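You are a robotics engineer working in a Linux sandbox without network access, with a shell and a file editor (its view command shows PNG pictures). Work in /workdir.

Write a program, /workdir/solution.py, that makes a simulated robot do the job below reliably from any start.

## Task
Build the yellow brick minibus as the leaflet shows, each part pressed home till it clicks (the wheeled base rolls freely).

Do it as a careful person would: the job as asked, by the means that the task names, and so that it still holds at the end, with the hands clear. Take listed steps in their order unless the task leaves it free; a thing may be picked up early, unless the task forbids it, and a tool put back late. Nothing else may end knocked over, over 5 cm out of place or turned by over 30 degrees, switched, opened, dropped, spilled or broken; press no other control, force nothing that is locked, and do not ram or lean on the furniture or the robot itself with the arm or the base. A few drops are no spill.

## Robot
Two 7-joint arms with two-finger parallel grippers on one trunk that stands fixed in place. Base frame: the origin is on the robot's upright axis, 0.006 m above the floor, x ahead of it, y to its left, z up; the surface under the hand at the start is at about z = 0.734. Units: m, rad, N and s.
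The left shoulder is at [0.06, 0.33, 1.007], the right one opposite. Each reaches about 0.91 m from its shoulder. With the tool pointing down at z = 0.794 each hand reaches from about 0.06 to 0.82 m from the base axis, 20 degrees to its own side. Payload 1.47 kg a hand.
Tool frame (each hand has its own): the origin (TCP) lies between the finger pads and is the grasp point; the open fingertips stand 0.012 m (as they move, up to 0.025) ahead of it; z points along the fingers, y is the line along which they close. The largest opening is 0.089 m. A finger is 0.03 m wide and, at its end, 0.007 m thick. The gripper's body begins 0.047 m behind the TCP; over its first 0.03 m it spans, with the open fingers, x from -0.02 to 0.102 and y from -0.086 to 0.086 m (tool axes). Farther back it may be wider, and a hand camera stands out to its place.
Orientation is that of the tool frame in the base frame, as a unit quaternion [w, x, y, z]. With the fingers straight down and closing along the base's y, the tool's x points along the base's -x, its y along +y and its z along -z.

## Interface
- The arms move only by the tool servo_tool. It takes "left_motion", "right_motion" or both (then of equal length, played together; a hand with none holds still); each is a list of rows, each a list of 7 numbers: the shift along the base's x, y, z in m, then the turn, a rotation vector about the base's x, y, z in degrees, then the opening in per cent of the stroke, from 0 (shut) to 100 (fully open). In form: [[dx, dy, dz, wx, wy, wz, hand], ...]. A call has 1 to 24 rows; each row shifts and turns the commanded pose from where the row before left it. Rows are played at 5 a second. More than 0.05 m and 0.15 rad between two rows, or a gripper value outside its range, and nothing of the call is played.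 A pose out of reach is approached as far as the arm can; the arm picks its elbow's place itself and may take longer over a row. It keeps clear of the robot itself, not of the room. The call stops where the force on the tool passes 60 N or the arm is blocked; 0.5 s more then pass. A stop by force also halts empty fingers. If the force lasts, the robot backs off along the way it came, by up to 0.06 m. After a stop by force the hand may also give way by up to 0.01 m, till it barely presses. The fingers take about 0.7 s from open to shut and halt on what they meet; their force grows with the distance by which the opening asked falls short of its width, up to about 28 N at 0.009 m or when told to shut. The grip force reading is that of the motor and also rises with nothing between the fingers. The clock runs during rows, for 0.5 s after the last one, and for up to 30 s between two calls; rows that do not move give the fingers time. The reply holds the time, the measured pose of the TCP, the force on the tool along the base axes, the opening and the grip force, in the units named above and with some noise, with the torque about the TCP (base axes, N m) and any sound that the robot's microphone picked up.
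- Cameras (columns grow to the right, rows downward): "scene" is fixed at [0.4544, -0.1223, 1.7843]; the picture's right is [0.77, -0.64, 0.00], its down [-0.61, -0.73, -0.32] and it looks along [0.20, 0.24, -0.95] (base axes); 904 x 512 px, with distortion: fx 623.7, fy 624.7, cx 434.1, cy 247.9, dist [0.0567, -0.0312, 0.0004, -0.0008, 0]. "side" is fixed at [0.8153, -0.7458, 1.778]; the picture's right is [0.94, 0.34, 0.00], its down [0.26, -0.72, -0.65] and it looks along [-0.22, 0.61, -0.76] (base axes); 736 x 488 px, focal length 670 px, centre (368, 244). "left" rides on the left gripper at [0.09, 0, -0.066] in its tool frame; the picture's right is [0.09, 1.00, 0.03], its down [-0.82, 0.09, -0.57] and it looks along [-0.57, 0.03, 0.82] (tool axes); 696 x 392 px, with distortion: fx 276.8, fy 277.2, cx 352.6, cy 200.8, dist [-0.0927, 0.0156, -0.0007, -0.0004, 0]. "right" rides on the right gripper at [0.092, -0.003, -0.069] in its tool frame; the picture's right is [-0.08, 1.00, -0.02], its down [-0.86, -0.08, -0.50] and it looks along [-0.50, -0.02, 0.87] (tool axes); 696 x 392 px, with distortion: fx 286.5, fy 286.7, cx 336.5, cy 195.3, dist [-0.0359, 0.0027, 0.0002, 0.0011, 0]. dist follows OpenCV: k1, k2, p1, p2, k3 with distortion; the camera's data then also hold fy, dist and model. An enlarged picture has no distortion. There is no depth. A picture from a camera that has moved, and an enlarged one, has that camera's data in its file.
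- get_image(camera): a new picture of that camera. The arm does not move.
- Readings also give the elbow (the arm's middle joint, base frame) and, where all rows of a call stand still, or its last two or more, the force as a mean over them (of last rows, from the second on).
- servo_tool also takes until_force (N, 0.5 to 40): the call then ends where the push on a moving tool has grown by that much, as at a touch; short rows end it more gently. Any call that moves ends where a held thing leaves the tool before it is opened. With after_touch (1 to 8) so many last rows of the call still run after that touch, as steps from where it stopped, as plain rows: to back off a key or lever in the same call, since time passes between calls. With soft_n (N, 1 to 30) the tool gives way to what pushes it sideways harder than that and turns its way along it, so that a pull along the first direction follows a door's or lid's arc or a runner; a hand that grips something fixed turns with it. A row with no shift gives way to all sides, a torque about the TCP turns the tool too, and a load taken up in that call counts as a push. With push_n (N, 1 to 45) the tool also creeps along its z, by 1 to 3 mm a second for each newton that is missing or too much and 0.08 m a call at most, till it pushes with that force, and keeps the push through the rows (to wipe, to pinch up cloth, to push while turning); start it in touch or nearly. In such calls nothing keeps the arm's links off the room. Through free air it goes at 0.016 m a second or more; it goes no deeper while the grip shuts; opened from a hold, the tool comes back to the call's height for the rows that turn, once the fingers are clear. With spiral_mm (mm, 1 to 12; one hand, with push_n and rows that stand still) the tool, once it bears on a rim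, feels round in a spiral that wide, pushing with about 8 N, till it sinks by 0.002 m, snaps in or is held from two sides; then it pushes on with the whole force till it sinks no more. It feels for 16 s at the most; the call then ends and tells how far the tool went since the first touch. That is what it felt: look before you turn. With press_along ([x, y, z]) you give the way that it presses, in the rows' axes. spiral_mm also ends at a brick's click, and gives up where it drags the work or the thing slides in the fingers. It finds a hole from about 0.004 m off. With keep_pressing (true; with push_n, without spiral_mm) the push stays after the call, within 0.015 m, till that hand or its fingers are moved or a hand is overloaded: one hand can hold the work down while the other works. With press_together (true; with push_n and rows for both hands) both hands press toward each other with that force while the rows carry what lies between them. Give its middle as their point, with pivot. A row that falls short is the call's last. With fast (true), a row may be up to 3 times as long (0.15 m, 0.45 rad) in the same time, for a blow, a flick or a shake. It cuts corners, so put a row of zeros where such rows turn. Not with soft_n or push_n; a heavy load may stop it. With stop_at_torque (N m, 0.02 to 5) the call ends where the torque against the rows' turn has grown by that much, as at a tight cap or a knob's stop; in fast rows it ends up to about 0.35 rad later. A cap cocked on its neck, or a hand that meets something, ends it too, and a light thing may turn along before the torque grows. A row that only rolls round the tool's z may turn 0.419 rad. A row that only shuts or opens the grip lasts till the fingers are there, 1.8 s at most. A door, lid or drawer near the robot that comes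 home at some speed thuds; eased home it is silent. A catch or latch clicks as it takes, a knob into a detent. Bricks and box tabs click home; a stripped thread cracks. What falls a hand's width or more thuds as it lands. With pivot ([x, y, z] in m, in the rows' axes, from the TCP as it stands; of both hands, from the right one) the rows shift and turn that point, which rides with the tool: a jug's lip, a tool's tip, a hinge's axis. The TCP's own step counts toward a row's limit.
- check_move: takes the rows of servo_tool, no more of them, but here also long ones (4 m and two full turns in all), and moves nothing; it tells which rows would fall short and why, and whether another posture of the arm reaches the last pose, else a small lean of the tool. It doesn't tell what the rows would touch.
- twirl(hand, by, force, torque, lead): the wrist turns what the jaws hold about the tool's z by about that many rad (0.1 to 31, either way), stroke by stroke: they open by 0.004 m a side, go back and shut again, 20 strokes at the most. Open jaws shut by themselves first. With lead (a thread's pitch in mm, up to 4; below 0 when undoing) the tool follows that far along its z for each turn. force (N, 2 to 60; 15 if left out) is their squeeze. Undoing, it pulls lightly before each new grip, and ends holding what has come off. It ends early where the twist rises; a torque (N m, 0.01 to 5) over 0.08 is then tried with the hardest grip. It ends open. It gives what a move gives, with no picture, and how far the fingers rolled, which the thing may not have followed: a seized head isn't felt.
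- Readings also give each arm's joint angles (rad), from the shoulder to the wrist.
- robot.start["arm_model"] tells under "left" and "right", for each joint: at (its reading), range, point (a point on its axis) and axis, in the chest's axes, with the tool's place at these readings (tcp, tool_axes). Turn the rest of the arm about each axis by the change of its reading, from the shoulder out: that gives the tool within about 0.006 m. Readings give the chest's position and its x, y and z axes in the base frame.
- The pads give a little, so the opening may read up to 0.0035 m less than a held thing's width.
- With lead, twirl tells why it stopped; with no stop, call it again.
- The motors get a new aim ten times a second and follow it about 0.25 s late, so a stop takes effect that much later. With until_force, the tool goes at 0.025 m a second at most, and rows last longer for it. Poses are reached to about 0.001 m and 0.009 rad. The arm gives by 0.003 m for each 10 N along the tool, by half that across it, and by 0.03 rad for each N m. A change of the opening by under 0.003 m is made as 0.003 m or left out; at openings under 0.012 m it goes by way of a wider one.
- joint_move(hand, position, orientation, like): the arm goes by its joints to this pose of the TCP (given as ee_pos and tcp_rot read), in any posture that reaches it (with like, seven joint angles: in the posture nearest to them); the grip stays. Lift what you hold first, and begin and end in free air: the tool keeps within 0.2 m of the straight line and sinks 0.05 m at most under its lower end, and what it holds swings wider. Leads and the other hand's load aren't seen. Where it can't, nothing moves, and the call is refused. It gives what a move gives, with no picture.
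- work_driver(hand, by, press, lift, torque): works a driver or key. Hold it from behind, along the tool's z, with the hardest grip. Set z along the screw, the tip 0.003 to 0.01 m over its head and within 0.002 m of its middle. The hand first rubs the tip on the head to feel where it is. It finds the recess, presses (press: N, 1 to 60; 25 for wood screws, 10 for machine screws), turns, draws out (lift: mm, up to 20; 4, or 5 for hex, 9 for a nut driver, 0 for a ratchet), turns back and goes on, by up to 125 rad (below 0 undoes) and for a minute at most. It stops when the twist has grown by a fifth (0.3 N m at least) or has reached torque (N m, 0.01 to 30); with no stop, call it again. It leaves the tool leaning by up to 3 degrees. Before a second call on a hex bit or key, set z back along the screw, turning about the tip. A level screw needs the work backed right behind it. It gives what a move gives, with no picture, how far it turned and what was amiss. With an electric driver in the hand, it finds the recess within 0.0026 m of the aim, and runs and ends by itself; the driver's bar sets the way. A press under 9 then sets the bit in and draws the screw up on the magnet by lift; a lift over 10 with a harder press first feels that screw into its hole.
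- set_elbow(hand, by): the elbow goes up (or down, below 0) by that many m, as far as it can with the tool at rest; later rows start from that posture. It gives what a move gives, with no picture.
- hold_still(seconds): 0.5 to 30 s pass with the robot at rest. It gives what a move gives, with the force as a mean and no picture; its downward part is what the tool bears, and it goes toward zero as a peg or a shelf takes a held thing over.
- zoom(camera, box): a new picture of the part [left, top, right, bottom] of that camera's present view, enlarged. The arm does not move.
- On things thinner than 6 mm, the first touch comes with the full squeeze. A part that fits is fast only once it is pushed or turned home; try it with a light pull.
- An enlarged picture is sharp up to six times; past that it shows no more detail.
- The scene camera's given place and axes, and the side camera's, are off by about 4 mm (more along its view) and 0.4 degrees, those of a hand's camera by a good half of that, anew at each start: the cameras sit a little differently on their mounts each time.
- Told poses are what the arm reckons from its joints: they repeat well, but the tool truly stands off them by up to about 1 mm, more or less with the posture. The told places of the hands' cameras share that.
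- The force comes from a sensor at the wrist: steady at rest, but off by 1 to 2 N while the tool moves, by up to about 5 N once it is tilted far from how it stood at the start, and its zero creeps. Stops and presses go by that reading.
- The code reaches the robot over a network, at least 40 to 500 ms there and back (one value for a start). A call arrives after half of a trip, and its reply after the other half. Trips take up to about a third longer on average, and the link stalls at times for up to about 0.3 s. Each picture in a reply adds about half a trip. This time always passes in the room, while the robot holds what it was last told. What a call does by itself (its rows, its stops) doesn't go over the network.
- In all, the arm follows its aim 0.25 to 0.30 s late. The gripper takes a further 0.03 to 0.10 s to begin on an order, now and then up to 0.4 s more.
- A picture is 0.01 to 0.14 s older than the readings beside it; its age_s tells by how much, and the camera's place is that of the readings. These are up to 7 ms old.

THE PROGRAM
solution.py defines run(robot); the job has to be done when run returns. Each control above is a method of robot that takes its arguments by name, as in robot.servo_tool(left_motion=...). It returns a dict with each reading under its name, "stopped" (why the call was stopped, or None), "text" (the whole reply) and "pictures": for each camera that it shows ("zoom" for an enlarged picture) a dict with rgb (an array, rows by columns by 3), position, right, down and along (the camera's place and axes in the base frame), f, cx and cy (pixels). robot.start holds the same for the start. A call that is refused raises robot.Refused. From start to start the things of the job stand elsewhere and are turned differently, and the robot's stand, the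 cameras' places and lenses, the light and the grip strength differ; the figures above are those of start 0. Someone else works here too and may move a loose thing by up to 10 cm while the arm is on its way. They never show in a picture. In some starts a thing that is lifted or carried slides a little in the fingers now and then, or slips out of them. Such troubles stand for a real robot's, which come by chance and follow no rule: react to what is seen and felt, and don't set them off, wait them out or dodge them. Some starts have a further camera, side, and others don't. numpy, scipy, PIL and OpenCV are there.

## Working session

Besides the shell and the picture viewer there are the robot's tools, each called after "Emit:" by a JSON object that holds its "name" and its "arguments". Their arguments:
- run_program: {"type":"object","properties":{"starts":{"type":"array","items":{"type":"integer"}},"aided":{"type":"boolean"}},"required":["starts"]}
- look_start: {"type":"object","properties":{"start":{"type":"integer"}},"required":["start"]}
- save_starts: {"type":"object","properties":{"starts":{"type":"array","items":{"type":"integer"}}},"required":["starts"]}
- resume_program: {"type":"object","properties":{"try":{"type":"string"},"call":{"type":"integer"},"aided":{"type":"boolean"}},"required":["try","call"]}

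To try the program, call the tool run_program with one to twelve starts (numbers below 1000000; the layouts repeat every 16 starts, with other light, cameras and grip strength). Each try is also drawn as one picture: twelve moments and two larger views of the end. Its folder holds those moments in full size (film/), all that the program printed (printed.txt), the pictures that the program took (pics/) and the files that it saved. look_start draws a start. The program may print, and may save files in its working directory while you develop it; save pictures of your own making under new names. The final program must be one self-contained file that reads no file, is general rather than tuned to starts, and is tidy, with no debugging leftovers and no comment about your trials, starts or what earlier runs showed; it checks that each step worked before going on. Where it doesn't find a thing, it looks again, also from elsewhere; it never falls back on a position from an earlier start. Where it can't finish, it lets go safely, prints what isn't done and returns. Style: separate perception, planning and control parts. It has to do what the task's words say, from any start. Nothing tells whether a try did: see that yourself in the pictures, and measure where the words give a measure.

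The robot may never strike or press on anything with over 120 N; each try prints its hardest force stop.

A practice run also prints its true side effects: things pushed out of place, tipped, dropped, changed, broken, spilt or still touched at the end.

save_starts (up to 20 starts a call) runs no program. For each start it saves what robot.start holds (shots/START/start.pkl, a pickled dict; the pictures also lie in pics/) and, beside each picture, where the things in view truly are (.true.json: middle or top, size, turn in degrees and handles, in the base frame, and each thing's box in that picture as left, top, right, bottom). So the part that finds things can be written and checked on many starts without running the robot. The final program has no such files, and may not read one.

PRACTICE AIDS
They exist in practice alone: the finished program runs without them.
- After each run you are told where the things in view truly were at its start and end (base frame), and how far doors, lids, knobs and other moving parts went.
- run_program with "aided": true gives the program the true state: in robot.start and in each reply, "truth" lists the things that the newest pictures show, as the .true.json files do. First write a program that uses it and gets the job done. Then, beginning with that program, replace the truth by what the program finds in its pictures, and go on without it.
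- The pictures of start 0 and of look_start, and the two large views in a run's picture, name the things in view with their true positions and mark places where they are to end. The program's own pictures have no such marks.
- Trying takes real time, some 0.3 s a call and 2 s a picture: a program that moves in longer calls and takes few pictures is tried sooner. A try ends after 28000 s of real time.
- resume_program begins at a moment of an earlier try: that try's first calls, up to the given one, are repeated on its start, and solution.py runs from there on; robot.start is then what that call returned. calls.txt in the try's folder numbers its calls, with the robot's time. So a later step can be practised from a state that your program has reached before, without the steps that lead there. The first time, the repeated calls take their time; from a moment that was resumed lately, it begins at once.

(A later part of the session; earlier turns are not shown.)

```bash
cd /workdir && cat dev/p1_model.py
```

```text
"""Builds the yellow brick minibus of the leaflet on its wheeled base.

The scene camera finds the parts. The base is set down where both arms reach it, and each hand
camera is calibrated on it. Every part is then looked at closely, picked up, lined up with its
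studs by the hand camera, pressed home and checked.
"""
import copy
import itertools
from contextlib import contextmanager
from dataclasses import dataclass, field
from functools import cached_property, lru_cache, partial

import cv2
import numpy as np
from scipy.optimize import least_squares
from scipy.spatial.transform import Rotation

# ======================================================================================
# Geometry
# ======================================================================================

MM = 0.001
DEG = np.pi / 180
X, Y, Z = np.eye(3)


def turn(vector):
    """The rotation matrix of a rotation vector."""
    return Rotation.from_rotvec(vector).as_matrix()


def turn_vector(matrix):
    return Rotation.from_matrix(matrix[:3, :3]).as_rotvec()


def pose(position=(0, 0, 0), rotation=np.eye(3)):
    matrix = np.eye(4)
    matrix[:3, :3], matrix[:3, 3] = rotation, position
    return matrix


def from_twist(twist):
    return pose(twist[:3], turn(twist[3:]))


def to_twist(matrix):
    return np.r_[matrix[:3, 3], turn_vector(matrix)]


def inverse(matrix):
    return np.linalg.inv(matrix)


def apply(matrix, points):
    return np.asarray(points) @ matrix[:3, :3].T + matrix[:3, 3]


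def raised(matrix, height):
    return pose(height * Z) @ matrix


def length(vectors):
    return np.linalg.norm(vectors, axis=-1)


def unit(vectors):
    return vectors / (length(vectors)[..., None] + 1e-12)


def wrap(angle):
    return (angle + np.pi) % (2 * np.pi) - np.pi


def heading(matrix):
    """The direction of a frame's x axis, seen from above."""
    return np.arctan2(matrix[1, 0], matrix[0, 0])


def difference(before, after):
    """The shift and the turn, in base axes, from one pose to another."""
    return np.r_[after[:3, 3] - before[:3, 3], turn_vector(after[:3, :3] @ before[:3, :3].T)]


def levelled(place, most=6 * DEG):
    """A pose turned so that its most upright axis is plumb, if that takes no more than this angle."""
    column = np.abs(place[2, :3]).argmax()
    axis = place[:3, column] * np.sign(place[2, column])
    tilt = np.arccos(min(1.0, axis[2]))
    return pose(place[:3, 3], turn(unit(np.cross(axis, Z)) * tilt) @ place[:3, :3]) if tilt <= most else place


def grid(*axes):
    return np.stack(np.meshgrid(*axes, indexing="ij"), -1).reshape(-1, len(axes))


def span(half, step):
    """Values from -half to half, zero among them."""
    count = int(round(half / step))
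    return np.arange(-count, count + 1) * step


def around(point, radius, height=0.02):
    return point + grid(span(radius, radius), span(radius, radius), [-height, height])


@dataclass
class Solid:
    """A convex body: the points with normals @ point <= offsets."""
    normals: np.ndarray
    offsets: np.ndarray

    @staticmethod
    def box(low, high):
        return Solid(np.vstack([np.eye(3), -np.eye(3)]), np.r_[high, -np.asarray(low)])

    @staticmethod
    def post(centre, radius, bottom, top, sides=8):
        angles = np.arange(sides) * 2 * np.pi / sides
        walls = np.c_[np.cos(angles), np.sin(angles), 0 * angles]
        return Solid(np.vstack([walls, Z, -Z]), np.r_[walls[:, :2] @ centre + radius, top, -bottom])

    def cut(self, normal, point):
        return Solid(np.vstack([self.normals, normal]), np.r_[self.offsets, normal @ point])

    def moved(self, matrix):
        normals = self.normals @ matrix[:3, :3].T
        return Solid(normals, self.offsets + normals @ matrix[:3, 3])

    def distance(self, points):
        """How far points are outside at least; below zero inside."""
        return (points @ self.normals.T - self.offsets).max(-1)

    def hides(self, points, rays):
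        rate = rays @ self.normals.T
        reach = (self.offsets - 0.1 * MM - points @ self.normals.T) / np.where(rate == 0, 1e-9, rate)
        return np.where(rate >= 0, reach, np.inf).min(1) > np.where(rate < 0, reach, 0).max(1)


# ======================================================================================
# The kit and its leaflet
# ======================================================================================

PITCH = 16 * MM
LEVEL = 19.2 * MM
PLAY = 0.25 * MM
STUD_RADIUS, STUD_BORE, STUD_HEIGHT = 4.6 * MM, 2.95 * MM, 4.15 * MM
SLOPE_LIP = 7 * MM
WALL = 2.3 * MM                             # of the hollow underside
TUBE_RADIUS = 3.25 * MM                     # for each row of studs
WINDOW_JAMB, WINDOW_SILL = 4.6 * MM, 6.4 * MM
PLATE, DECK = 10.6 * MM, 32 * MM            # the base plate's thickness; its top over the table
AXLE = 49 * MM                              # from the base's middle
TRAY_FLOOR, TRAY_RIM, TRAY_WALL = 4 * MM, 16 * MM, 6 * MM


@dataclass(frozen=True)
class Kind:
    """A sort of part. Its frame lies in its middle, x along it and z along its studs."""
    name: str
    colour: str
    form: str
    columns: int
    rows: int
    height: float
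    symmetry: int = 2

    @cached_property
    def half(self):
        return np.array([self.columns * PITCH / 2 - PLAY, self.rows * PITCH / 2 - PLAY, self.height / 2])

    @cached_property
    def cells(self):
        return grid(*[(np.arange(n) - (n - 1) / 2) * PITCH for n in (self.columns, self.rows)])

    @cached_property
    def studs(self):
        return self.cells[self.cells[:, 1] < 0] if self.form == "slope" else self.cells

    @cached_property
    def likenesses(self):
        """The turns that leave the part as it is."""
        return [pose(rotation=turn(Z * 2 * np.pi * k / self.symmetry)) for k in range(self.symmetry)]


BASE = Kind("wheeled base", "grey", "plate", 8, 4, PLATE)
YELLOW = Kind("yellow brick", "yellow", "brick", 4, 2, LEVEL)
WHITE = Kind("white brick", "white", "brick", 4, 2, LEVEL)
SLOPE = Kind("yellow slope", "yellow", "slope", 4, 2, LEVEL, symmetry=1)
WIDE_WINDOW = Kind("wide window", "blue", "window", 4, 1, 2 * LEVEL)
SMALL_WINDOW = Kind("small window", "blue", "window", 2, 1, 2 * LEVEL)
ROUND = Kind("orange round brick", "orange", "round", 2, 2, LEVEL, symmetry=4)


@dataclass(frozen=True)
class Step:
    """A part's place on the base: its middle in columns (from the rear), rows and levels."""
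    title: str
    kind: Kind
    column: float
    row: float
    level: int
    angle: float = -90 * DEG

    @cached_property
    def seat(self):
        height = PLATE / 2 + self.level * LEVEL + self.kind.height / 2
        return pose([(self.column - 3.5) * PITCH, (self.row - 1.5) * PITCH, height], turn(Z * self.angle))


LEAFLET = (
    Step("right floor brick", YELLOW, 1.5, 0.5, 0, angle=0),
    Step("left floor brick", YELLOW, 1.5, 2.5, 0, angle=0),
    Step("white floor brick", WHITE, 4.5, 1.5, 0),
    Step("bonnet", SLOPE, 6.5, 1.5, 0),
    Step("rear window", WIDE_WINDOW, 0, 1.5, 1),
    Step("right side window", SMALL_WINDOW, 2.5, 0, 1, angle=0),
    Step("left side window", SMALL_WINDOW, 2.5, 3, 1, angle=0),
    Step("windscreen", WIDE_WINDOW, 5, 1.5, 1),
    Step("rear roof brick", YELLOW, 0.5, 1.5, 3),
    Step("white roof brick", WHITE, 2.5, 1.5, 3),
    Step("front roof brick", YELLOW, 4.5, 1.5, 3),
    Step("roof light", ROUND, 4.5, 1.5, 4),
)


@dataclass(eq=False)
class Thing:
    """A part where it was seen. Quality is how well its edges showed, evidence how many did."""
    kind: Kind
    pose: np.ndarray
    quality: float = 0.0
    evidence: float = 0.0

    @property
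    def position(self):
        return self.pose[:3, 3]

    @property
    def upright(self):
        return self.pose[2, 2] > np.cos(10 * DEG)

    @property
    def points(self):
        return apply(self.pose, shape_of(self.kind).points)


@dataclass
class Shape:
    """Points along a body's edges, with the edge's way and the two faces that meet in it.

    The points of small rings crowd together when seen edge-on, so each counts only from some steepness on.
    The lines on a barrel have long face normals, which makes them count only where they are its outline.
    """
    points: np.ndarray
    tangents: np.ndarray
    faces: np.ndarray
    steepness: np.ndarray
    solids: list

    def moved(self, matrix):
        rotation = matrix[:3, :3].T
        return Shape(apply(matrix, self.points), self.tangents @ rotation, self.faces @ rotation, self.steepness,
                     [solid.moved(matrix) for solid in self.solids])

    def only(self, chosen):
        return Shape(self.points[chosen], self.tangents[chosen], self.faces[chosen], self.steepness[chosen], self.solids)

    def thinned(self, count):
        return self.only(np.random.default_rng(0).permutation(len(self.points))[:count])

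    def facing(self, rays):
        toward = np.einsum("kij,...kj->...ki", self.faces, rays).max(-1)
        return (toward > 0.08) & (toward < 1.05) & (np.abs(rays[..., 2]) >= self.steepness)

    def seen_from(self, eye, screens=()):
        rays = unit(eye - self.points)
        shown = np.flatnonzero(self.facing(rays))
        for solid in [*screens, *self.solids]:
            shown = shown[~solid.hides(self.points[shown], rays[shown])]
        return self.only(shown)


def straight_edge(start, end, *faces, steepness=0.0):
    start, end = np.array(start), np.array(end)
    count = max(2, int(length(end - start) / (2 * MM)))
    return [(start + (end - start) * (k + 0.5) / count, unit(end - start), faces, steepness) for k in range(count)]


def spokes(count):
    return turn(np.outer(np.arange(count) + 0.5, Z * 2 * np.pi / count)) @ X


def round_edge(centre, radius, count, cap=None, outward=1, steepness=(0.3, 0.5)):
    return [(centre + radius * spoke, np.cross(Z, spoke), (outward * spoke, spoke if cap is None else cap), least)
            for spoke, least in zip(spokes(count), itertools.cycle(steepness))]


def opening_edges(middle, one_half, other_half, steepness=0.0):
    """The edges of a square opening in the face that lies round this middle."""
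    return [point for out, along in ((one_half, other_half), (other_half, one_half)) for side in (middle + out, middle - out)
            for point in straight_edge(side - along, side + along, unit(middle), unit(middle), steepness=steepness)]


def prism_edges(half_length, profile):
    """The edges of a body along x whose cross-section has these (y, z) corners, anticlockwise."""
    corners = [np.array([0, y, z]) for y, z in profile]
    sides = list(zip(corners, corners[1:] + corners[:1]))
    normals = [np.cross(unit(end - start), X) for start, end in sides]
    edges = []
    for k, (start, end) in enumerate(sides):
        edges += straight_edge(start - half_length * X, start + half_length * X, normals[k - 1], normals[k])
        for way in (X, -X):
            edges += straight_edge(start + half_length * way, end + half_length * way, way, normals[k])
    return edges, Solid(np.array([*normals, X, -X]),
                        np.r_[[n @ c for n, c in zip(normals, corners)], half_length, half_length])


@lru_cache(None)
def shape_of(kind):
    """A part's shape; the first of its solids is its body without the studs."""
    a, b, h = kind.half
    if kind.form == "round":
        edges = [point for cap in (Z, -Z) for point in round_edge(h * cap, a, 48, cap, steepness=[0])]
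        edges += round_edge(-h * Z, a - WALL, 40, -Z, outward=0, steepness=[0.3])
        for spoke in spokes(32):
            edges += straight_edge(a * spoke - h * Z, a * spoke + h * Z, 5 * spoke, 5 * spoke)
        body = Solid.post(np.zeros(2), a - 0.2 * MM, -h, h, 24)
    else:
        front = [(b, SLOPE_LIP - h), (0, h)] if kind.form == "slope" else [(b, h)]
        edges, body = prism_edges(a, [(-b, -h), (b, -h), *front, (-b, h)])
        edges += opening_edges(-h * Z, (a - WALL) * X, (b - WALL) * Y, steepness=0.3)
    if kind.form == "window":
        for side in (Y, -Y):
            edges += opening_edges(b * side, (a - WINDOW_JAMB) * X, (h - WINDOW_SILL) * Z)
    for x in kind.cells[kind.rows::kind.rows, 0] - PITCH / 2:
        edges += round_edge(np.array([x, 0, -h]), TUBE_RADIUS * kind.rows, 8 * kind.rows, -Z, outward=0)
    solids = [body]
    for stud in kind.studs:
        top = np.r_[stud, h + STUD_HEIGHT]
        edges += round_edge(top, STUD_RADIUS, 14, Z, steepness=(0.01, 0.4, 0.2))
        edges += round_edge(top, STUD_BORE, 12, Z, outward=-1) + round_edge(np.r_[stud, h], STUD_RADIUS + 0.1 * MM, 14)
        solids.append(Solid.post(stud, 0.9 * STUD_RADIUS, h, h + STUD_HEIGHT))
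    return Shape(*map(np.array, zip(*edges)), solids)


@lru_cache(None)
def bus_shape(steps):
    """The shape of the base with these steps built on it."""
    shapes = [shape_of(step.kind).moved(step.seat) for step in reversed(steps)] + [shape_of(BASE)]
    blocks = [shape.solids[0] for shape in shapes]
    columns = zip(*[(shape.points, shape.tangents, shape.faces, shape.steepness) for shape in shapes])
    whole = Shape(*map(np.concatenate, columns), blocks + [stud for shape in shapes for stud in shape.solids[1:]])
    return whole.only(np.min([block.distance(whole.points + 0.3 * MM * Z) for block in blocks], 0) > -0.2 * MM)


def bodies(steps, bus):
    return [shape_of(step.kind).solids[0].moved(bus @ step.seat) for step in steps]


def sinks_into(kind, place, solids):
    """Whether a part would have to lie some millimetres deep in one of these bodies."""
    core = apply(place, grid(*[np.linspace(-1, 1, 4)] * 3) * (kind.half - 3 * MM))
    return any(solid.distance(core).min() < 0 for solid in solids)


UPRIGHT, FLAT, LEANING = range(3)


def resting_turns(kind, lie):
    """The ways in which a part can rest, apart from its turn about the vertical."""
    rolls = range(15, 90, 15) if lie == FLAT else [45]
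    others = {"round": [(90, roll) for roll in rolls], "slope": [(90, 90), (90, -90), (-139.5, 0)]}
    ways = [(0, 0)] if lie == UPRIGHT else [(0, 0), (90, 0), (180, 0)] + others.get(kind.form, [(90, 90)])
    tilts = [axis * angle * DEG for axis in (X, Y) for angle in (-30, -16, 16, 30)] if lie == LEANING else [0 * X]
    turns = [turn(tilt) @ turn(X * tip * DEG) @ turn(Z * roll * DEG) for tip, roll in ways for tilt in tilts]
    return list({max(tuple(np.round(way[2] @ like[:3, :3], 3)) for like in kind.likenesses): way for way in turns}.values())


def underside(kind, rotation):
    """How far a part, turned so, reaches below its middle."""
    return DECK - PLATE / 2 if kind is BASE else -(shape_of(kind).points @ rotation[2, :3]).min()
```

```bash
cd /workdir && cat dev/p4_plan.py
```

```text
# ======================================================================================
# Planning
# ======================================================================================

STROKE = 88.7 * MM
PAD_HALF = 15 * MM
POINT_DOWN = np.diag([1.0, -1.0, -1.0])
HAND_EYE = np.array([0.09, 0, -0.067])
HAND_GAZE = np.array([-0.38, 0, 0.925])    # a line of sight that passes well clear of the fingers
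RELEASE_GAP = 2 * MM
BACK_LEAN, FORE_LEAN = -28 * DEG, 60 * DEG  # as far as the hand can lean near the table
STUD_FORCE = 7.0                            # for each stud, a good deal more than a click takes
IMPOSSIBLE = 1000.0
REGRASP_COST = 8.0


@dataclass
class World:
    """What is known of the table and the things on it."""
    table: float = 0.74
    bus: np.ndarray = None
    built: tuple = ()
    loose: list = field(default_factory=list)
    trays: list = field(default_factory=list)
    leaflet: list = field(default_factory=list)
    bare: np.ndarray = None
    room: np.ndarray = None
    glimpses: list = field(default_factory=list)
    mishaps: list = field(default_factory=list)

    def dislike(self, tool):
        """A cost for a tool pose near which something went wrong before."""
        return 8 * sum(np.abs(difference(other, tool) / ([0.012] * 3 + [0.2] * 3)).max() < 1 for other in self.mishaps)

    def floor_at(self, places):
        inside = sum((tray.outside(places) < 0 for tray in self.trays), np.zeros(np.shape(places)[:-1]))
        return self.table + TRAY_FLOOR * (inside > 0)

    def floor(self, low, high):
        """Close spots on the table and in the trays, between two corners."""
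        places = grid(*[np.arange(a, b, 2 * MM) for a, b in zip(low, high)])
        return np.c_[places, self.floor_at(places)]

    def landing(self, floor, lie):
        """Where over a floor a fallen part may rest so: also on top of known things, and leaning only near some."""
        things = [thing for thing in self.known() + self.built_parts() if thing.upright]
        gaps = np.array([Tray(thing.pose, thing.kind.half[:2]).outside(floor) for thing in things])
        tops = [thing.points[:, 2].max() * (gap < 5 * MM) for thing, gap in zip(things, gaps)]
        spots = np.c_[floor[:, :2], np.max([floor[:, 2], *tops], 0)]
        return spots[(np.min([*gaps] + [tray.outside(floor) for tray in self.trays], 0) < 0.05) | (lie == FLAT)]

    def is_on_table(self, point):
        """Whether a point lies near the bare table or a tray, and not on the leaflet with its drawn parts."""
        gap = min([*length(self.bare - point[:2]), *[tray.outside(point) for tray in self.trays]], default=0.0)
        return gap < 0.08 and clearance(point, self.leaflet) > -0.015

    def extent(self):
        """Two corners of the stretch of table on which the bus and its parts may be."""
        if len(self.trays) < 2:
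            return TableMap.LOW, TableMap.HIGH
        middles = np.array([tray.pose[:2, 3] for tray in self.trays] + ([] if self.bus is None else [self.bus[:2, 3]]))
        return middles.min(0) - 0.23, middles.max(0) + 0.23

    def steps_left(self):
        return [step for step in LEAFLET if step not in self.built]

    def missing(self):
        """The kinds of part of which more are needed than were found."""
        needed, found = [step.kind for step in self.steps_left()], [thing.kind for thing in self.loose]
        return [kind for kind in dict.fromkeys(needed) if needed.count(kind) > found.count(kind)]

    def note(self, things):
        """Adds these things in place of the older sightings that they overlap."""
        self.loose = [old for old in self.loose if not any(overlap(old, new) for new in things)] + things

    def note_missing(self, things, sure=SURE_MATCH):
        """Adds those of these things that were missing; a less sure sighting is only kept as a glimpse."""
        for thing in things:
            others = [shape_of(other.kind).solids[0].moved(other.pose) for other in self.known() + self.built_parts()]
            if thing.kind in self.missing() and not sinks_into(thing.kind, thing.pose, others):
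                (self.loose if thing.quality > sure else self.glimpses).append(thing)

    def trust_glimpses(self):
        """Takes the likeliest glimpses for the parts that are still missing."""
        def credit(thing):
            letdowns = sum(length(tool[:2, 3] - thing.position[:2]) < 0.04 for tool in self.mishaps)
            return thing.quality - 0.05 * letdowns

        likely = [thing for thing in self.glimpses if self.is_on_table(thing.position)]
        self.note_missing(sorted(likely, key=credit, reverse=True), FAIR_MATCH)

    def known(self):
        return [Thing(BASE, self.bus), *self.loose]

    def built_parts(self):
        return [Thing(step.kind, self.bus @ step.seat) for step in self.built]

    def shapes(self):
        return [bus_shape(self.built).moved(self.bus)] + [shape_of(thing.kind).moved(thing.pose) for thing in self.loose]

    def in_the_way(self):
        """The loose parts that lie on the bus or stand close by it."""
        room = Solid.box(-BASE.half - [0.02, 0.02, -PLATE], BASE.half + [0.02, 0.02, 0.2]).moved(self.bus)
        return [thing for thing in self.loose if room.distance(thing.points).min() < 0]

    def fences(self):
        """What lies beyond the trays on either side counts as solid, since furniture may stand there."""
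        low, high = self.extent()
        return [Solid(np.array([Y]), low[1:] - 0.04), Solid(np.array([-Y]), -high[1:] - 0.04)]

    def obstacles(self, near, but=None, with_bus=True):
        solids = [wall for tray in self.trays for wall in tray.solids(self.table)] + self.leaflet + self.fences()
        solids += [solid.moved(thing.pose) for thing in self.loose if thing is not but for solid in bulk_of(thing.kind)]
        if with_bus:
            solids += [solid.moved(self.bus) for solid in bus_bulk(self.built)]
        return [solid for solid in solids if solid.distance(near) < 0.25]

    def skyline(self, start, end, breadth=0.16):
        """The height of the tallest thing that may stand along a way."""
        way = np.linspace(start[:2], end[:2], 20)
        top = self.table + TRAY_FLOOR + 2 * LEVEL + STUD_HEIGHT
        for thing in self.loose + self.built_parts():
            if length(way - thing.position[:2]).min() < breadth:
                top = max(top, thing.points[:, 2].max())
        return top


@lru_cache(None)
def bulk_of(kind):
    """A part as an obstacle: its body, and a slab round its studs."""
    top = kind.half[2]
    return [shape_of(kind).solids[0], Solid.box([*kind.studs.min(0) - STUD_RADIUS, 0],
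                                                [*kind.studs.max(0) + STUD_RADIUS, top + STUD_HEIGHT])]


def bus_bulk(steps):
    return bulk_of(BASE) + [solid.moved(step.seat) for step in steps for solid in bulk_of(step.kind)]


def fingertip(opening):
    """How far the fingertips stand ahead of the TCP: they swing forward as the fingers shut."""
    swing = 0.0355 - (STROKE - opening) / 2
    return np.sqrt(0.055 ** 2 - swing ** 2) - 0.030


def finger_blocks(inner, outer):
    """The corners of the boxes that the fingers fill between two openings (tool frame)."""
    tip = max(fingertip(inner), fingertip(outer))
    blocks = [((-PAD_HALF, inner / 2, tip - 0.044), (PAD_HALF, outer / 2 + 0.007, tip)),
              ((-0.013, inner / 2, tip - 0.044), (0.013, outer / 2 + 0.013, tip - 0.010)),
              ((-0.020, inner / 2 + 0.003, -0.047), (0.020, outer / 2 + 0.032, tip - 0.042))]
    return blocks + [((x0, -y1, z0), (x1, -y0, z1)) for (x0, y0, z0), (x1, y1, z1) in blocks]


@lru_cache(None)
def hand_points(inner, outer):
    """Points that fill the fingers, the gripper's body, its camera and the wrist (tool frame)."""
    def fill(low, high, step):
        return grid(*[np.linspace(a, b, int((b - a) / step) + 2) for a, b in zip(low, high)])

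    body = [((-0.025, -0.086, -0.08), (0.025, 0.086, -0.047)), ((0.06, -0.025, -0.11), (0.12, 0.025, -0.047)),
            ((-0.06, -0.06, -0.25), (0.06, 0.06, -0.08))]
    steps = [7 * MM, 9 * MM, 15 * MM] * 2 + [0.04, 0.03, 0.07]
    return np.vstack([fill(*block, step) for block, step in zip(finger_blocks(inner, outer) + body, steps)])


def finger_screens(tool, opening):
    """The fingers as solids that hide things from the hand's camera, and the edges that sink into the pads."""
    spare = np.array([1.5 * MM, 0, 1.5 * MM])
    return [Solid.box(low - spare, high + spare).moved(tool)
            for low, high in finger_blocks(opening - 2 * MM, opening + 3 * MM)]


def clearance(points, solids):
    return min([solid.distance(points).min() for solid in solids], default=1.0)


def bearing(shoulder, place):
    return np.arctan2(place[1] - shoulder[1], place[0] - shoulder[0])


def wrist_angle(shoulder, tool):
    """The hand's turn from the middle of its range, where its camera is on the far side."""
    return wrap(heading(tool) - bearing(shoulder, tool[:3, 3]))


def lean_of(tool):
    return np.arcsin(np.clip(tool[2, 0], -1, 1))


def hand_down(shoulder, place, angle=0.0, lean=0.0):
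    """A tool pose at this wrist angle; a lean lifts the camera and tips the fingers toward it."""
    return pose(place, turn(Z * (bearing(shoulder, place) + angle)) @ POINT_DOWN @ turn(Y * lean))


def parking_place(shoulder):
    """Where a hand waits, out of the way of the scene camera and of the other arm."""
    return shoulder + [0.261, 0.126 * np.sign(shoulder[1]), 0.013]


def strain(shoulder, tool):
    """A cost that grows as the arm nears full stretch, the trunk or the other arm.

    It also grows as the wrist nears the end of its range, or would flip because the hand lines up with the forearm.
    """
    axis = tool[:3, 2]
    wrist = tool[:3, 3] - 0.247 * axis
    back = shoulder - wrist
    stretch = length(back - 0.076 * unit(back - axis * (back @ axis)))
    way = complex(*axis[:2]) * np.exp(-1j * bearing(shoulder, wrist))
    bend = np.interp(stretch, [0.2, 0.5, 0.62], [10, 38, 58]) * DEG - np.arctan2(way.real, -axis[2])
    return (np.interp(stretch, [0.15, 0.22, 0.54, 0.595, 0.612, 0.62, 1], [IMPOSSIBLE, 0, 0, 1, 8, 100, 9000])
            + np.interp(wrist[0], [0.18, 0.26], [20, 0])
            + np.interp(-np.sign(shoulder[1]) * wrist[1], [0.1, 0.2, 0.4], [0, 2, 40])
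            + np.interp(length((wrist - parking_place(shoulder * [1, -1, 1]))[:2]), [0.22, 0.26], [IMPOSSIBLE, 0])
            + np.interp(abs(wrist_angle(shoulder, tool)) / DEG, [0, 95, 130, 145, 150], [0, 0.4, 2, 12, IMPOSSIBLE])
            + np.interp(np.hypot(max(0, bend), 0.3 * way.imag), [0, 0.1, 0.24], [30, 4, 0]))


@dataclass(eq=False)
class Grasp:
    """A way to hold a part: the tool's pose in the part's frame and the width between the pads."""
    tool: np.ndarray
    width: float
    cost: float


def grasp_at(angle, offset, tip_height, width, cost, lean=0.0, roll=0.0):
    rotation = turn(Z * angle) @ turn(X * roll) @ POINT_DOWN @ turn(Y * lean)
    tips = turn(Z * angle) @ [offset + 6 * MM * np.tan(lean), 0, tip_height + PAD_HALF * abs(np.sin(lean))]
    return Grasp(pose(tips - fingertip(width) * rotation[:, 2], rotation), width, cost + 3 * abs(lean) + 40 * abs(roll))


@lru_cache(None)
def upright_grasps(kind):
    """The ways to take an upright part from above."""
    if kind is BASE:
        return [grasp_at(angle, 0, -8 * MM, 2 * kind.half[1], 0, lean * DEG, roll * DEG)
                for angle, lean, roll in itertools.product((0, np.pi), (0, 15, 28, 40), (0, 7, -7))]
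    grasps = []
    heights = (7, 13, 22, 29) if kind.form == "window" else (3.5, 6.5, 10, 13.5)
    for angle in np.arange(0, 360, 22.5 if kind.form == "round" else 90):
        breadth, reach = kind.half[:2] if angle % 180 == 0 else kind.half[1::-1]
        by_lip = kind.form == "slope" and angle % 180 == 0
        offsets = [0] if kind.form == "round" else [*span(max(breadth - 10 * MM, 14 * MM), 7 * MM), 2.5 * MM, -2.5 * MM]
        for offset, height, lean in itertools.product(offsets, [2] if by_lip else heights, (0, 14, 26, 38)):
            cost = 40 * abs(offset) + 3 * (height * MM / kind.height) ** 2 + 3 * by_lip
            grasps.append(grasp_at(angle * DEG, offset, height * MM - kind.half[2], 2 * reach, cost, lean * DEG))
    return grasps


def toppled_grasps(thing):
    """The ways to take a part that is not upright. A hand that leans back can then turn its studs up."""
    kind, (along, across, studs) = thing.kind, thing.pose[:3, :3].T
    pinches = [(unit(np.cross(Z + 1e-3 * X, studs)), 0)] if kind.form == "round" else [(along, 0), (across, 1)]
    bottom, top = (extreme(thing.points[:, 2]) - thing.position[2] for extreme in (min, max))
    grasps = []
    for axis, number in [pinch for pinch in pinches + [(studs, 2)] if abs(pinch[0][2]) < 0.6]:
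        extra = STUD_HEIGHT * (number == 2)
        frame = inverse(thing.pose) @ pose(thing.position + extra / 2 * studs, turn(Z * np.arctan2(-axis[0], axis[1])))
        depths = [30 * MM] if kind.form == "round" and extra == 0 else [24 * MM, 11 * MM]
        for angle, offset, depth, lean in itertools.product((0, np.pi), span(14 * MM, 7 * MM), depths,
                                                            (BACK_LEAN, 0, 14 * DEG, 26 * DEG, 38 * DEG)):
            grasp = grasp_at(angle, offset, max(bottom + 2 * MM, top - depth), 2 * kind.half[number] + extra,
                             150 * abs(offset) + 0.02 / depth + 500 * extra + 10 * abs(axis[2]), lean)
            grasp.tool = frame @ grasp.tool
            turns_up = lean < 0 and extra == 0 and studs[2] < 0.7 and (frame[2, :3] @ turn(Z * angle))[0] > -0.1
            grasp.cost += 0 if turns_up else REGRASP_COST + IMPOSSIBLE * (lean < 0)
            grasps.append(grasp)
    return grasps


def studs_of(kind, place):
    """The feet of a part's studs."""
    return apply(place, np.c_[kind.studs, np.full(len(kind.studs), kind.half[2])])


def studs_under(step, studs):
    """Those of these studs that enter a part (bus frame)."""
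    sockets = apply(step.seat, np.c_[step.kind.cells, np.full(len(step.kind.cells), -step.kind.half[2])])
    return studs[length(studs[:, None] - sockets).min(1) < MM]


@lru_cache(None)
def bearing_studs(step):
    return studs_under(step, np.vstack([studs_of(BASE, np.eye(4))] + [studs_of(s.kind, s.seat) for s in LEAFLET]))


def bearing_point(step):
    return bearing_studs(step).mean(0)


def uppermost(steps):
    """Those of these steps on which none of the others stands."""
    return [step for step in steps if not any(len(studs_under(other, studs_of(step.kind, step.seat))) for other in steps)]


def seat_offset(step, bus, part):
    """How far a part is shifted and turned from its seat, where it bears on the studs (bus frame)."""
    point = pose(bearing_point(step))
    return min((to_twist(inverse(bus @ point) @ part @ inverse(step.seat @ likeness) @ point)
                for likeness in step.kind.likenesses), key=lambda twist: length(twist[3:]))


def tips_bus(step):
    """Whether a part is pressed on behind the rear axle, so that the front has to be held down."""
    return bearing_point(step)[0] < -AXLE


def is_at_rear(world, shoulder):
    return shoulder[1] * world.bus[1, 0] < 0


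def plan_brace(world, shoulder):
    """The pose in which shut fingers, leaning in from the front, rest on the bus's foremost top studs."""
    studs = np.vstack([studs_of(step.kind, step.seat) for step in world.built])
    x, _, z = studs[np.argmax(studs[:, 0] + studs[:, 2])]
    options = []
    for sign in (1, -1):
        rotation = turn(Y * 40 * DEG) @ turn(Z * sign * 90 * DEG) @ POINT_DOWN
        edge = min((rotation @ [0, y, fingertip(0)] for y in (7 * MM, -7 * MM)), key=lambda corner: corner[2])
        options.append(world.bus @ pose([x, 0, z + STUD_HEIGHT] - edge, rotation))
    return min(options, key=lambda tool: strain(shoulder, tool))


@dataclass
class Seating:
    """A way to set a held part on, and how hard the hand can press it without its sliding."""
    cost: float
    seat: np.ndarray
    force: float


def plan_seating(world, step, shoulder, hold, width, leeway=0.0):
    """The best way to set a part on with this hold (the tool in the part's frame).

    A hold across a single row of studs will not do: the camera cannot tell how far off the part is.
    """
    options = []
    along = apply(inverse(hold), shape_of(step.kind).points)[:, 0]
    pinch = np.clip([along.min(), along.max()], -PAD_HALF, PAD_HALF)
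    bulk = bus_bulk(world.built)
    for likeness in step.kind.likenesses:
        seat = step.seat @ likeness
        tool = seat @ hold
        margin = clearance(apply(tool, hand_points(width, width + 2 * RELEASE_GAP)), bulk) + leeway
        lever = length((apply(tool, [pinch.mean(), 0, fingertip(width) - 6 * MM]) - bearing_point(step))[:2])
        marks = apply(seat, np.outer(np.linspace(-1, 1, 5), step.kind.half * Z))
        hidden = np.any([solid.hides(marks, unit(apply(tool, HAND_EYE) - marks)) for solid in bulk[2::2]], 0).mean()
        cost = (np.interp(margin / MM, [0, 0.6, 1.4, 3], [IMPOSSIBLE, 5, 0.5, 0]) + np.interp(lever / MM, [2, 6, 14, 25], [0, 4, 6, 12])
                + np.interp(np.ptp(pinch) / MM, [8, 15], [10, 0]) + strain(shoulder, world.bus @ tool)
                + np.interp(lean_of(tool) / DEG, [-25, -15, -5, 5, 28, 45], [30, 4, 0, 0, 2, 12])
                + IMPOSSIBLE * (width < 1.5 * PITCH) + 3 * hidden)
        if tips_bus(step) and (tool[0, 0] > -0.5 or tool[0, 2] < -0.2 or not is_at_rear(world, shoulder)):
            cost += IMPOSSIBLE
        options.append(Seating(cost, seat, min(STUD_FORCE * len(bearing_studs(step)), 31 / np.hypot(1, lever / (8 * MM)))))
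    return min(options, key=lambda option: option.cost)


def plan_thumb(world, step, shoulder):
    """The pose in which shut fingers stand on the studs of a part that is home."""
    studs = studs_of(step.kind, step.seat)
    top = np.clip(bearing_point(step), studs.min(0), studs.max(0)) + (STUD_HEIGHT + fingertip(0)) * Z
    others = bus_bulk([other for other in world.built if other is not step])
    tools = [pose(top, turn(Z * angle * DEG) @ POINT_DOWN) for angle in ([180] if tips_bus(step) else [0, 90, 180, 270])]
    return world.bus @ min(tools, key=lambda tool: strain(shoulder, world.bus @ tool)
                           + np.interp(clearance(apply(tool, hand_points(0, 0)), others) / MM, [0, 4], [20, 0]))


@dataclass
class Pick:
    cost: float
    thing: Thing
    side: str
    grasp: Grasp
    opening: float
    direct: bool

    @property
    def tool(self):
        return self.thing.pose @ self.grasp.tool


def plan_pick(world, things, shoulders, step=None):
    """The best way to pick up one of these things; direct if it can be seated as it is held."""
    options = []
    for thing, (side, shoulder) in itertools.product(things, shoulders.items()):
        later = [other for other in world.steps_left() if step and other is not step]
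        spare = 3 * (is_at_rear(world, shoulder) and any(tips_bus(other) and other.kind is thing.kind for other in later))
        for grasp in upright_grasps(thing.kind) if thing.upright else toppled_grasps(thing):
            tool = thing.pose @ grasp.tool
            options.append((grasp.cost + strain(shoulder, tool) + world.dislike(tool) + spare, thing, side, grasp))
    obstacles = {thing: world.obstacles(thing.position, thing, thing.kind is not BASE) for thing in things}
    best = None
    for cost, thing, side, grasp in sorted(options, key=lambda option: option[0]):
        if cost >= (best.cost if best else IMPOSSIBLE):
            break
        seating = REGRASP_COST
        if step and thing.upright:
            seating = plan_seating(world, step, shoulders[side], grasp.tool, grasp.width).cost
        cost += min(seating, REGRASP_COST)
        for gap in (9 * MM, 5 * MM, 3 * MM, 2 * MM):
            points = apply(thing.pose @ grasp.tool, hand_points(grasp.width, grasp.width + 2 * gap))
            margin = min(gap, clearance(points, obstacles[thing]))
            total = cost + np.interp(margin / MM, [-4, 0, 1, 2, 3, 5, 9], [200, 30, 9, 3.5, 1.5, 0.3, 0])
            if best is None or total < best.cost:
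                best = Pick(total, thing, side, grasp, grasp.width + 2 * gap, seating < REGRASP_COST)
    return best


def plan_work_pose(world, shoulders, side, load):
    """Where the held base is best built on: on bare table in easy reach of both arms, rolling crosswise."""
    far = np.max([length(world.bare - shoulder[:2]) for shoulder in shoulders.values()], 0)
    cost = np.interp(far, [0.45, 0.55, 0.6, 0.66, 1.5], [0, 0.3, 1.3, 8, 300])
    cost += np.interp(world.room, [0, 0.08, 0.1, 0.13, 0.2], [100, 8, 2, 0.3, 0])
    cost += np.interp(world.bare[:, 0], [0.3, 0.45], [1.5, 0])
    spot = np.r_[world.bare[cost.argmin()], world.table + underside(BASE, np.eye(3))]
    return min((pose(spot, turn(Z * angle * DEG)) for angle in (90, -90)),
               key=lambda place: strain(shoulders[side], place @ inverse(load.pose)))


def plan_free_spot(world, shoulders, near):
    """A bare place for a part, in easy reach of these arms and back from the table's edge."""
    room = np.min([world.room, Tray(world.bus, np.array([0.075, 0.055])).outside(world.bare)]
                  + [length(world.bare - thing.position[:2]) - 0.04 for thing in world.loose], 0)
    cost = np.interp(room, [-0.1, 0.05, 0.09], [300, 10, 0]) + 3 * length(world.bare - near[:2])
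    cost += np.interp(world.bare[:, 0] - world.bare[:, 0].min(), [0.03, 0.17], [4, 0])
    for shoulder in shoulders:
        cost += np.interp(length(world.bare - shoulder[:2]), [0, 0.3, 0.38, 0.55, 0.65, 1.5], [300, 5, 0, 0, 5, 300])
    return world.bare[cost.argmin()]


def plan_staging(world, shoulders, side, tool, load, step):
    """The pose in which the held part is put down on the bare table, so that it is best taken anew.

    It is put down flat; a toppled part that was taken leaning back is turned up by a quarter.
    """
    shoulder = shoulders[side]
    parts = [tool @ pose(rotation=turn(Y * (lean - lean_of(tool)))) @ load.pose for lean in np.linspace(BACK_LEAN, FORE_LEAN, 89)]
    part = parts[-1] if lean_of(tool) < 0.9 * BACK_LEAN else max(parts, key=lambda part: np.abs(part[2, :3]).max())
    options = []
    for takers, angle in itertools.product(([shoulder], shoulders.values()), span(90 * DEG, 30 * DEG)):
        spot = plan_free_spot(world, takers, tool[:3, 3])
        swing = turn(Z * (bearing(shoulder, spot) + angle - heading(tool)))
        place = pose([*spot, world.table + underside(load.kind, part)], swing @ part[:3, :3])
        hand = place @ inverse(load.pose)
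        margin = clearance(apply(hand, hand_points(0, STROKE)), world.obstacles(hand[:3, 3]))
        pick = plan_pick(world, [Thing(load.kind, levelled(place))], shoulders, step)
        cost = strain(shoulder, hand) + world.dislike(hand) + np.interp(margin, [0, 0.02], [50, 0]) + length(spot - tool[:2, 3])
        options.append((cost + (pick.cost + REGRASP_COST * (not pick.direct) if pick else IMPOSSIBLE), place))
    return min(options, key=lambda option: option[0])[1]


def plan_view(world, shoulders, point, distance, angle):
    """The cost, the arm and the tool pose for a hand's camera to look at a point, at about this wrist angle."""
    options = []
    for (side, shoulder), lean, change in itertools.product(shoulders.items(), (0, 15 * DEG, 30 * DEG), span(1.2, 0.4)):
        tool = hand_down(shoulder, point, angle + change, lean) @ pose(-HAND_EYE - distance * HAND_GAZE)
        margin = clearance(apply(tool, hand_points(STROKE, STROKE)), world.leaflet + world.fences())
        options.append((strain(shoulder, tool) + IMPOSSIBLE * (margin < 0.02) + lean + 3 * abs(change)
                        + length(point - shoulder), side, tool))
    return min(options, key=lambda option: option[0])


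def plan_search(world, near):
    """Places on the table that are looked at for a lost part, those near a point first."""
    middles = np.array([world.bus[:2, 3]] + [tray.pose[:2, 3] for tray in world.trays])
    places = world.bus[:2, 3] + grid(np.arange(3) * 0.16, span(0.54, 0.18))
    places = places[(length(places[:, None] - middles).min(1) < 0.25) | (len(world.trays) < 2)]
    return sorted(np.c_[places, world.floor_at(places)], key=lambda place: length(place - near))


def plan_sidestep(step, built):
    """A small shift (bus frame) that keeps a part clear of its neighbours on the way down."""
    points = apply(step.seat, shape_of(step.kind).points) + 2 * STUD_HEIGHT * Z
    shifts = 2.5 * MM * np.array([0 * X, X, -X, Y, -Y])
    return max(shifts, key=lambda shift: round(min(2 * MM, clearance(points + shift, bus_bulk(built))), 4))


def plan_climb(shoulder, tool, height):
    """The stops on the way up to a height; a hand that leans far then straightens, so that it can turn."""
    top = raised(tool, max(0.0, height - tool[2, 3]))
    stops = [top] if height - tool[2, 3] > 3 * MM else []
    return stops + [hand_down(shoulder, top[:3, 3], wrist_angle(shoulder, tool))] if lean_of(tool) > 45 * DEG else stops


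def plan_path(shoulder, start, goal, stride):
    """Tool poses along a straight way, with the wrist turning the way round that it can."""
    angles = [wrist_angle(shoulder, tool) for tool in (start, goal)]
    tilts = [turn_vector(inverse(hand_down(shoulder, tool[:3, 3], angle)) @ tool)
             for tool, angle in zip((start, goal), angles)]
    way = np.linspace(start[:3, 3], goal[:3, 3], 11)
    swing = np.abs(10 * wrap(np.diff(bearing(shoulder, way.T))) + angles[1] - angles[0]).max()
    rows = max(length(way[-1] - way[0]) / stride, (swing + length(tilts[1] - tilts[0])) / 0.125)
    speeds = np.ones(int(rows) + 1) if rows < 2 else np.r_[0.5, np.ones(int(rows)), 0.5]
    path = []
    for share in np.cumsum(speeds) / speeds.sum():
        place, angle, tilt = (a + (b - a) * share for a, b in ((start[:3, 3], goal[:3, 3]), angles, tilts))
        path.append(hand_down(shoulder, place, angle) @ pose(rotation=turn(tilt)))
    return path
```

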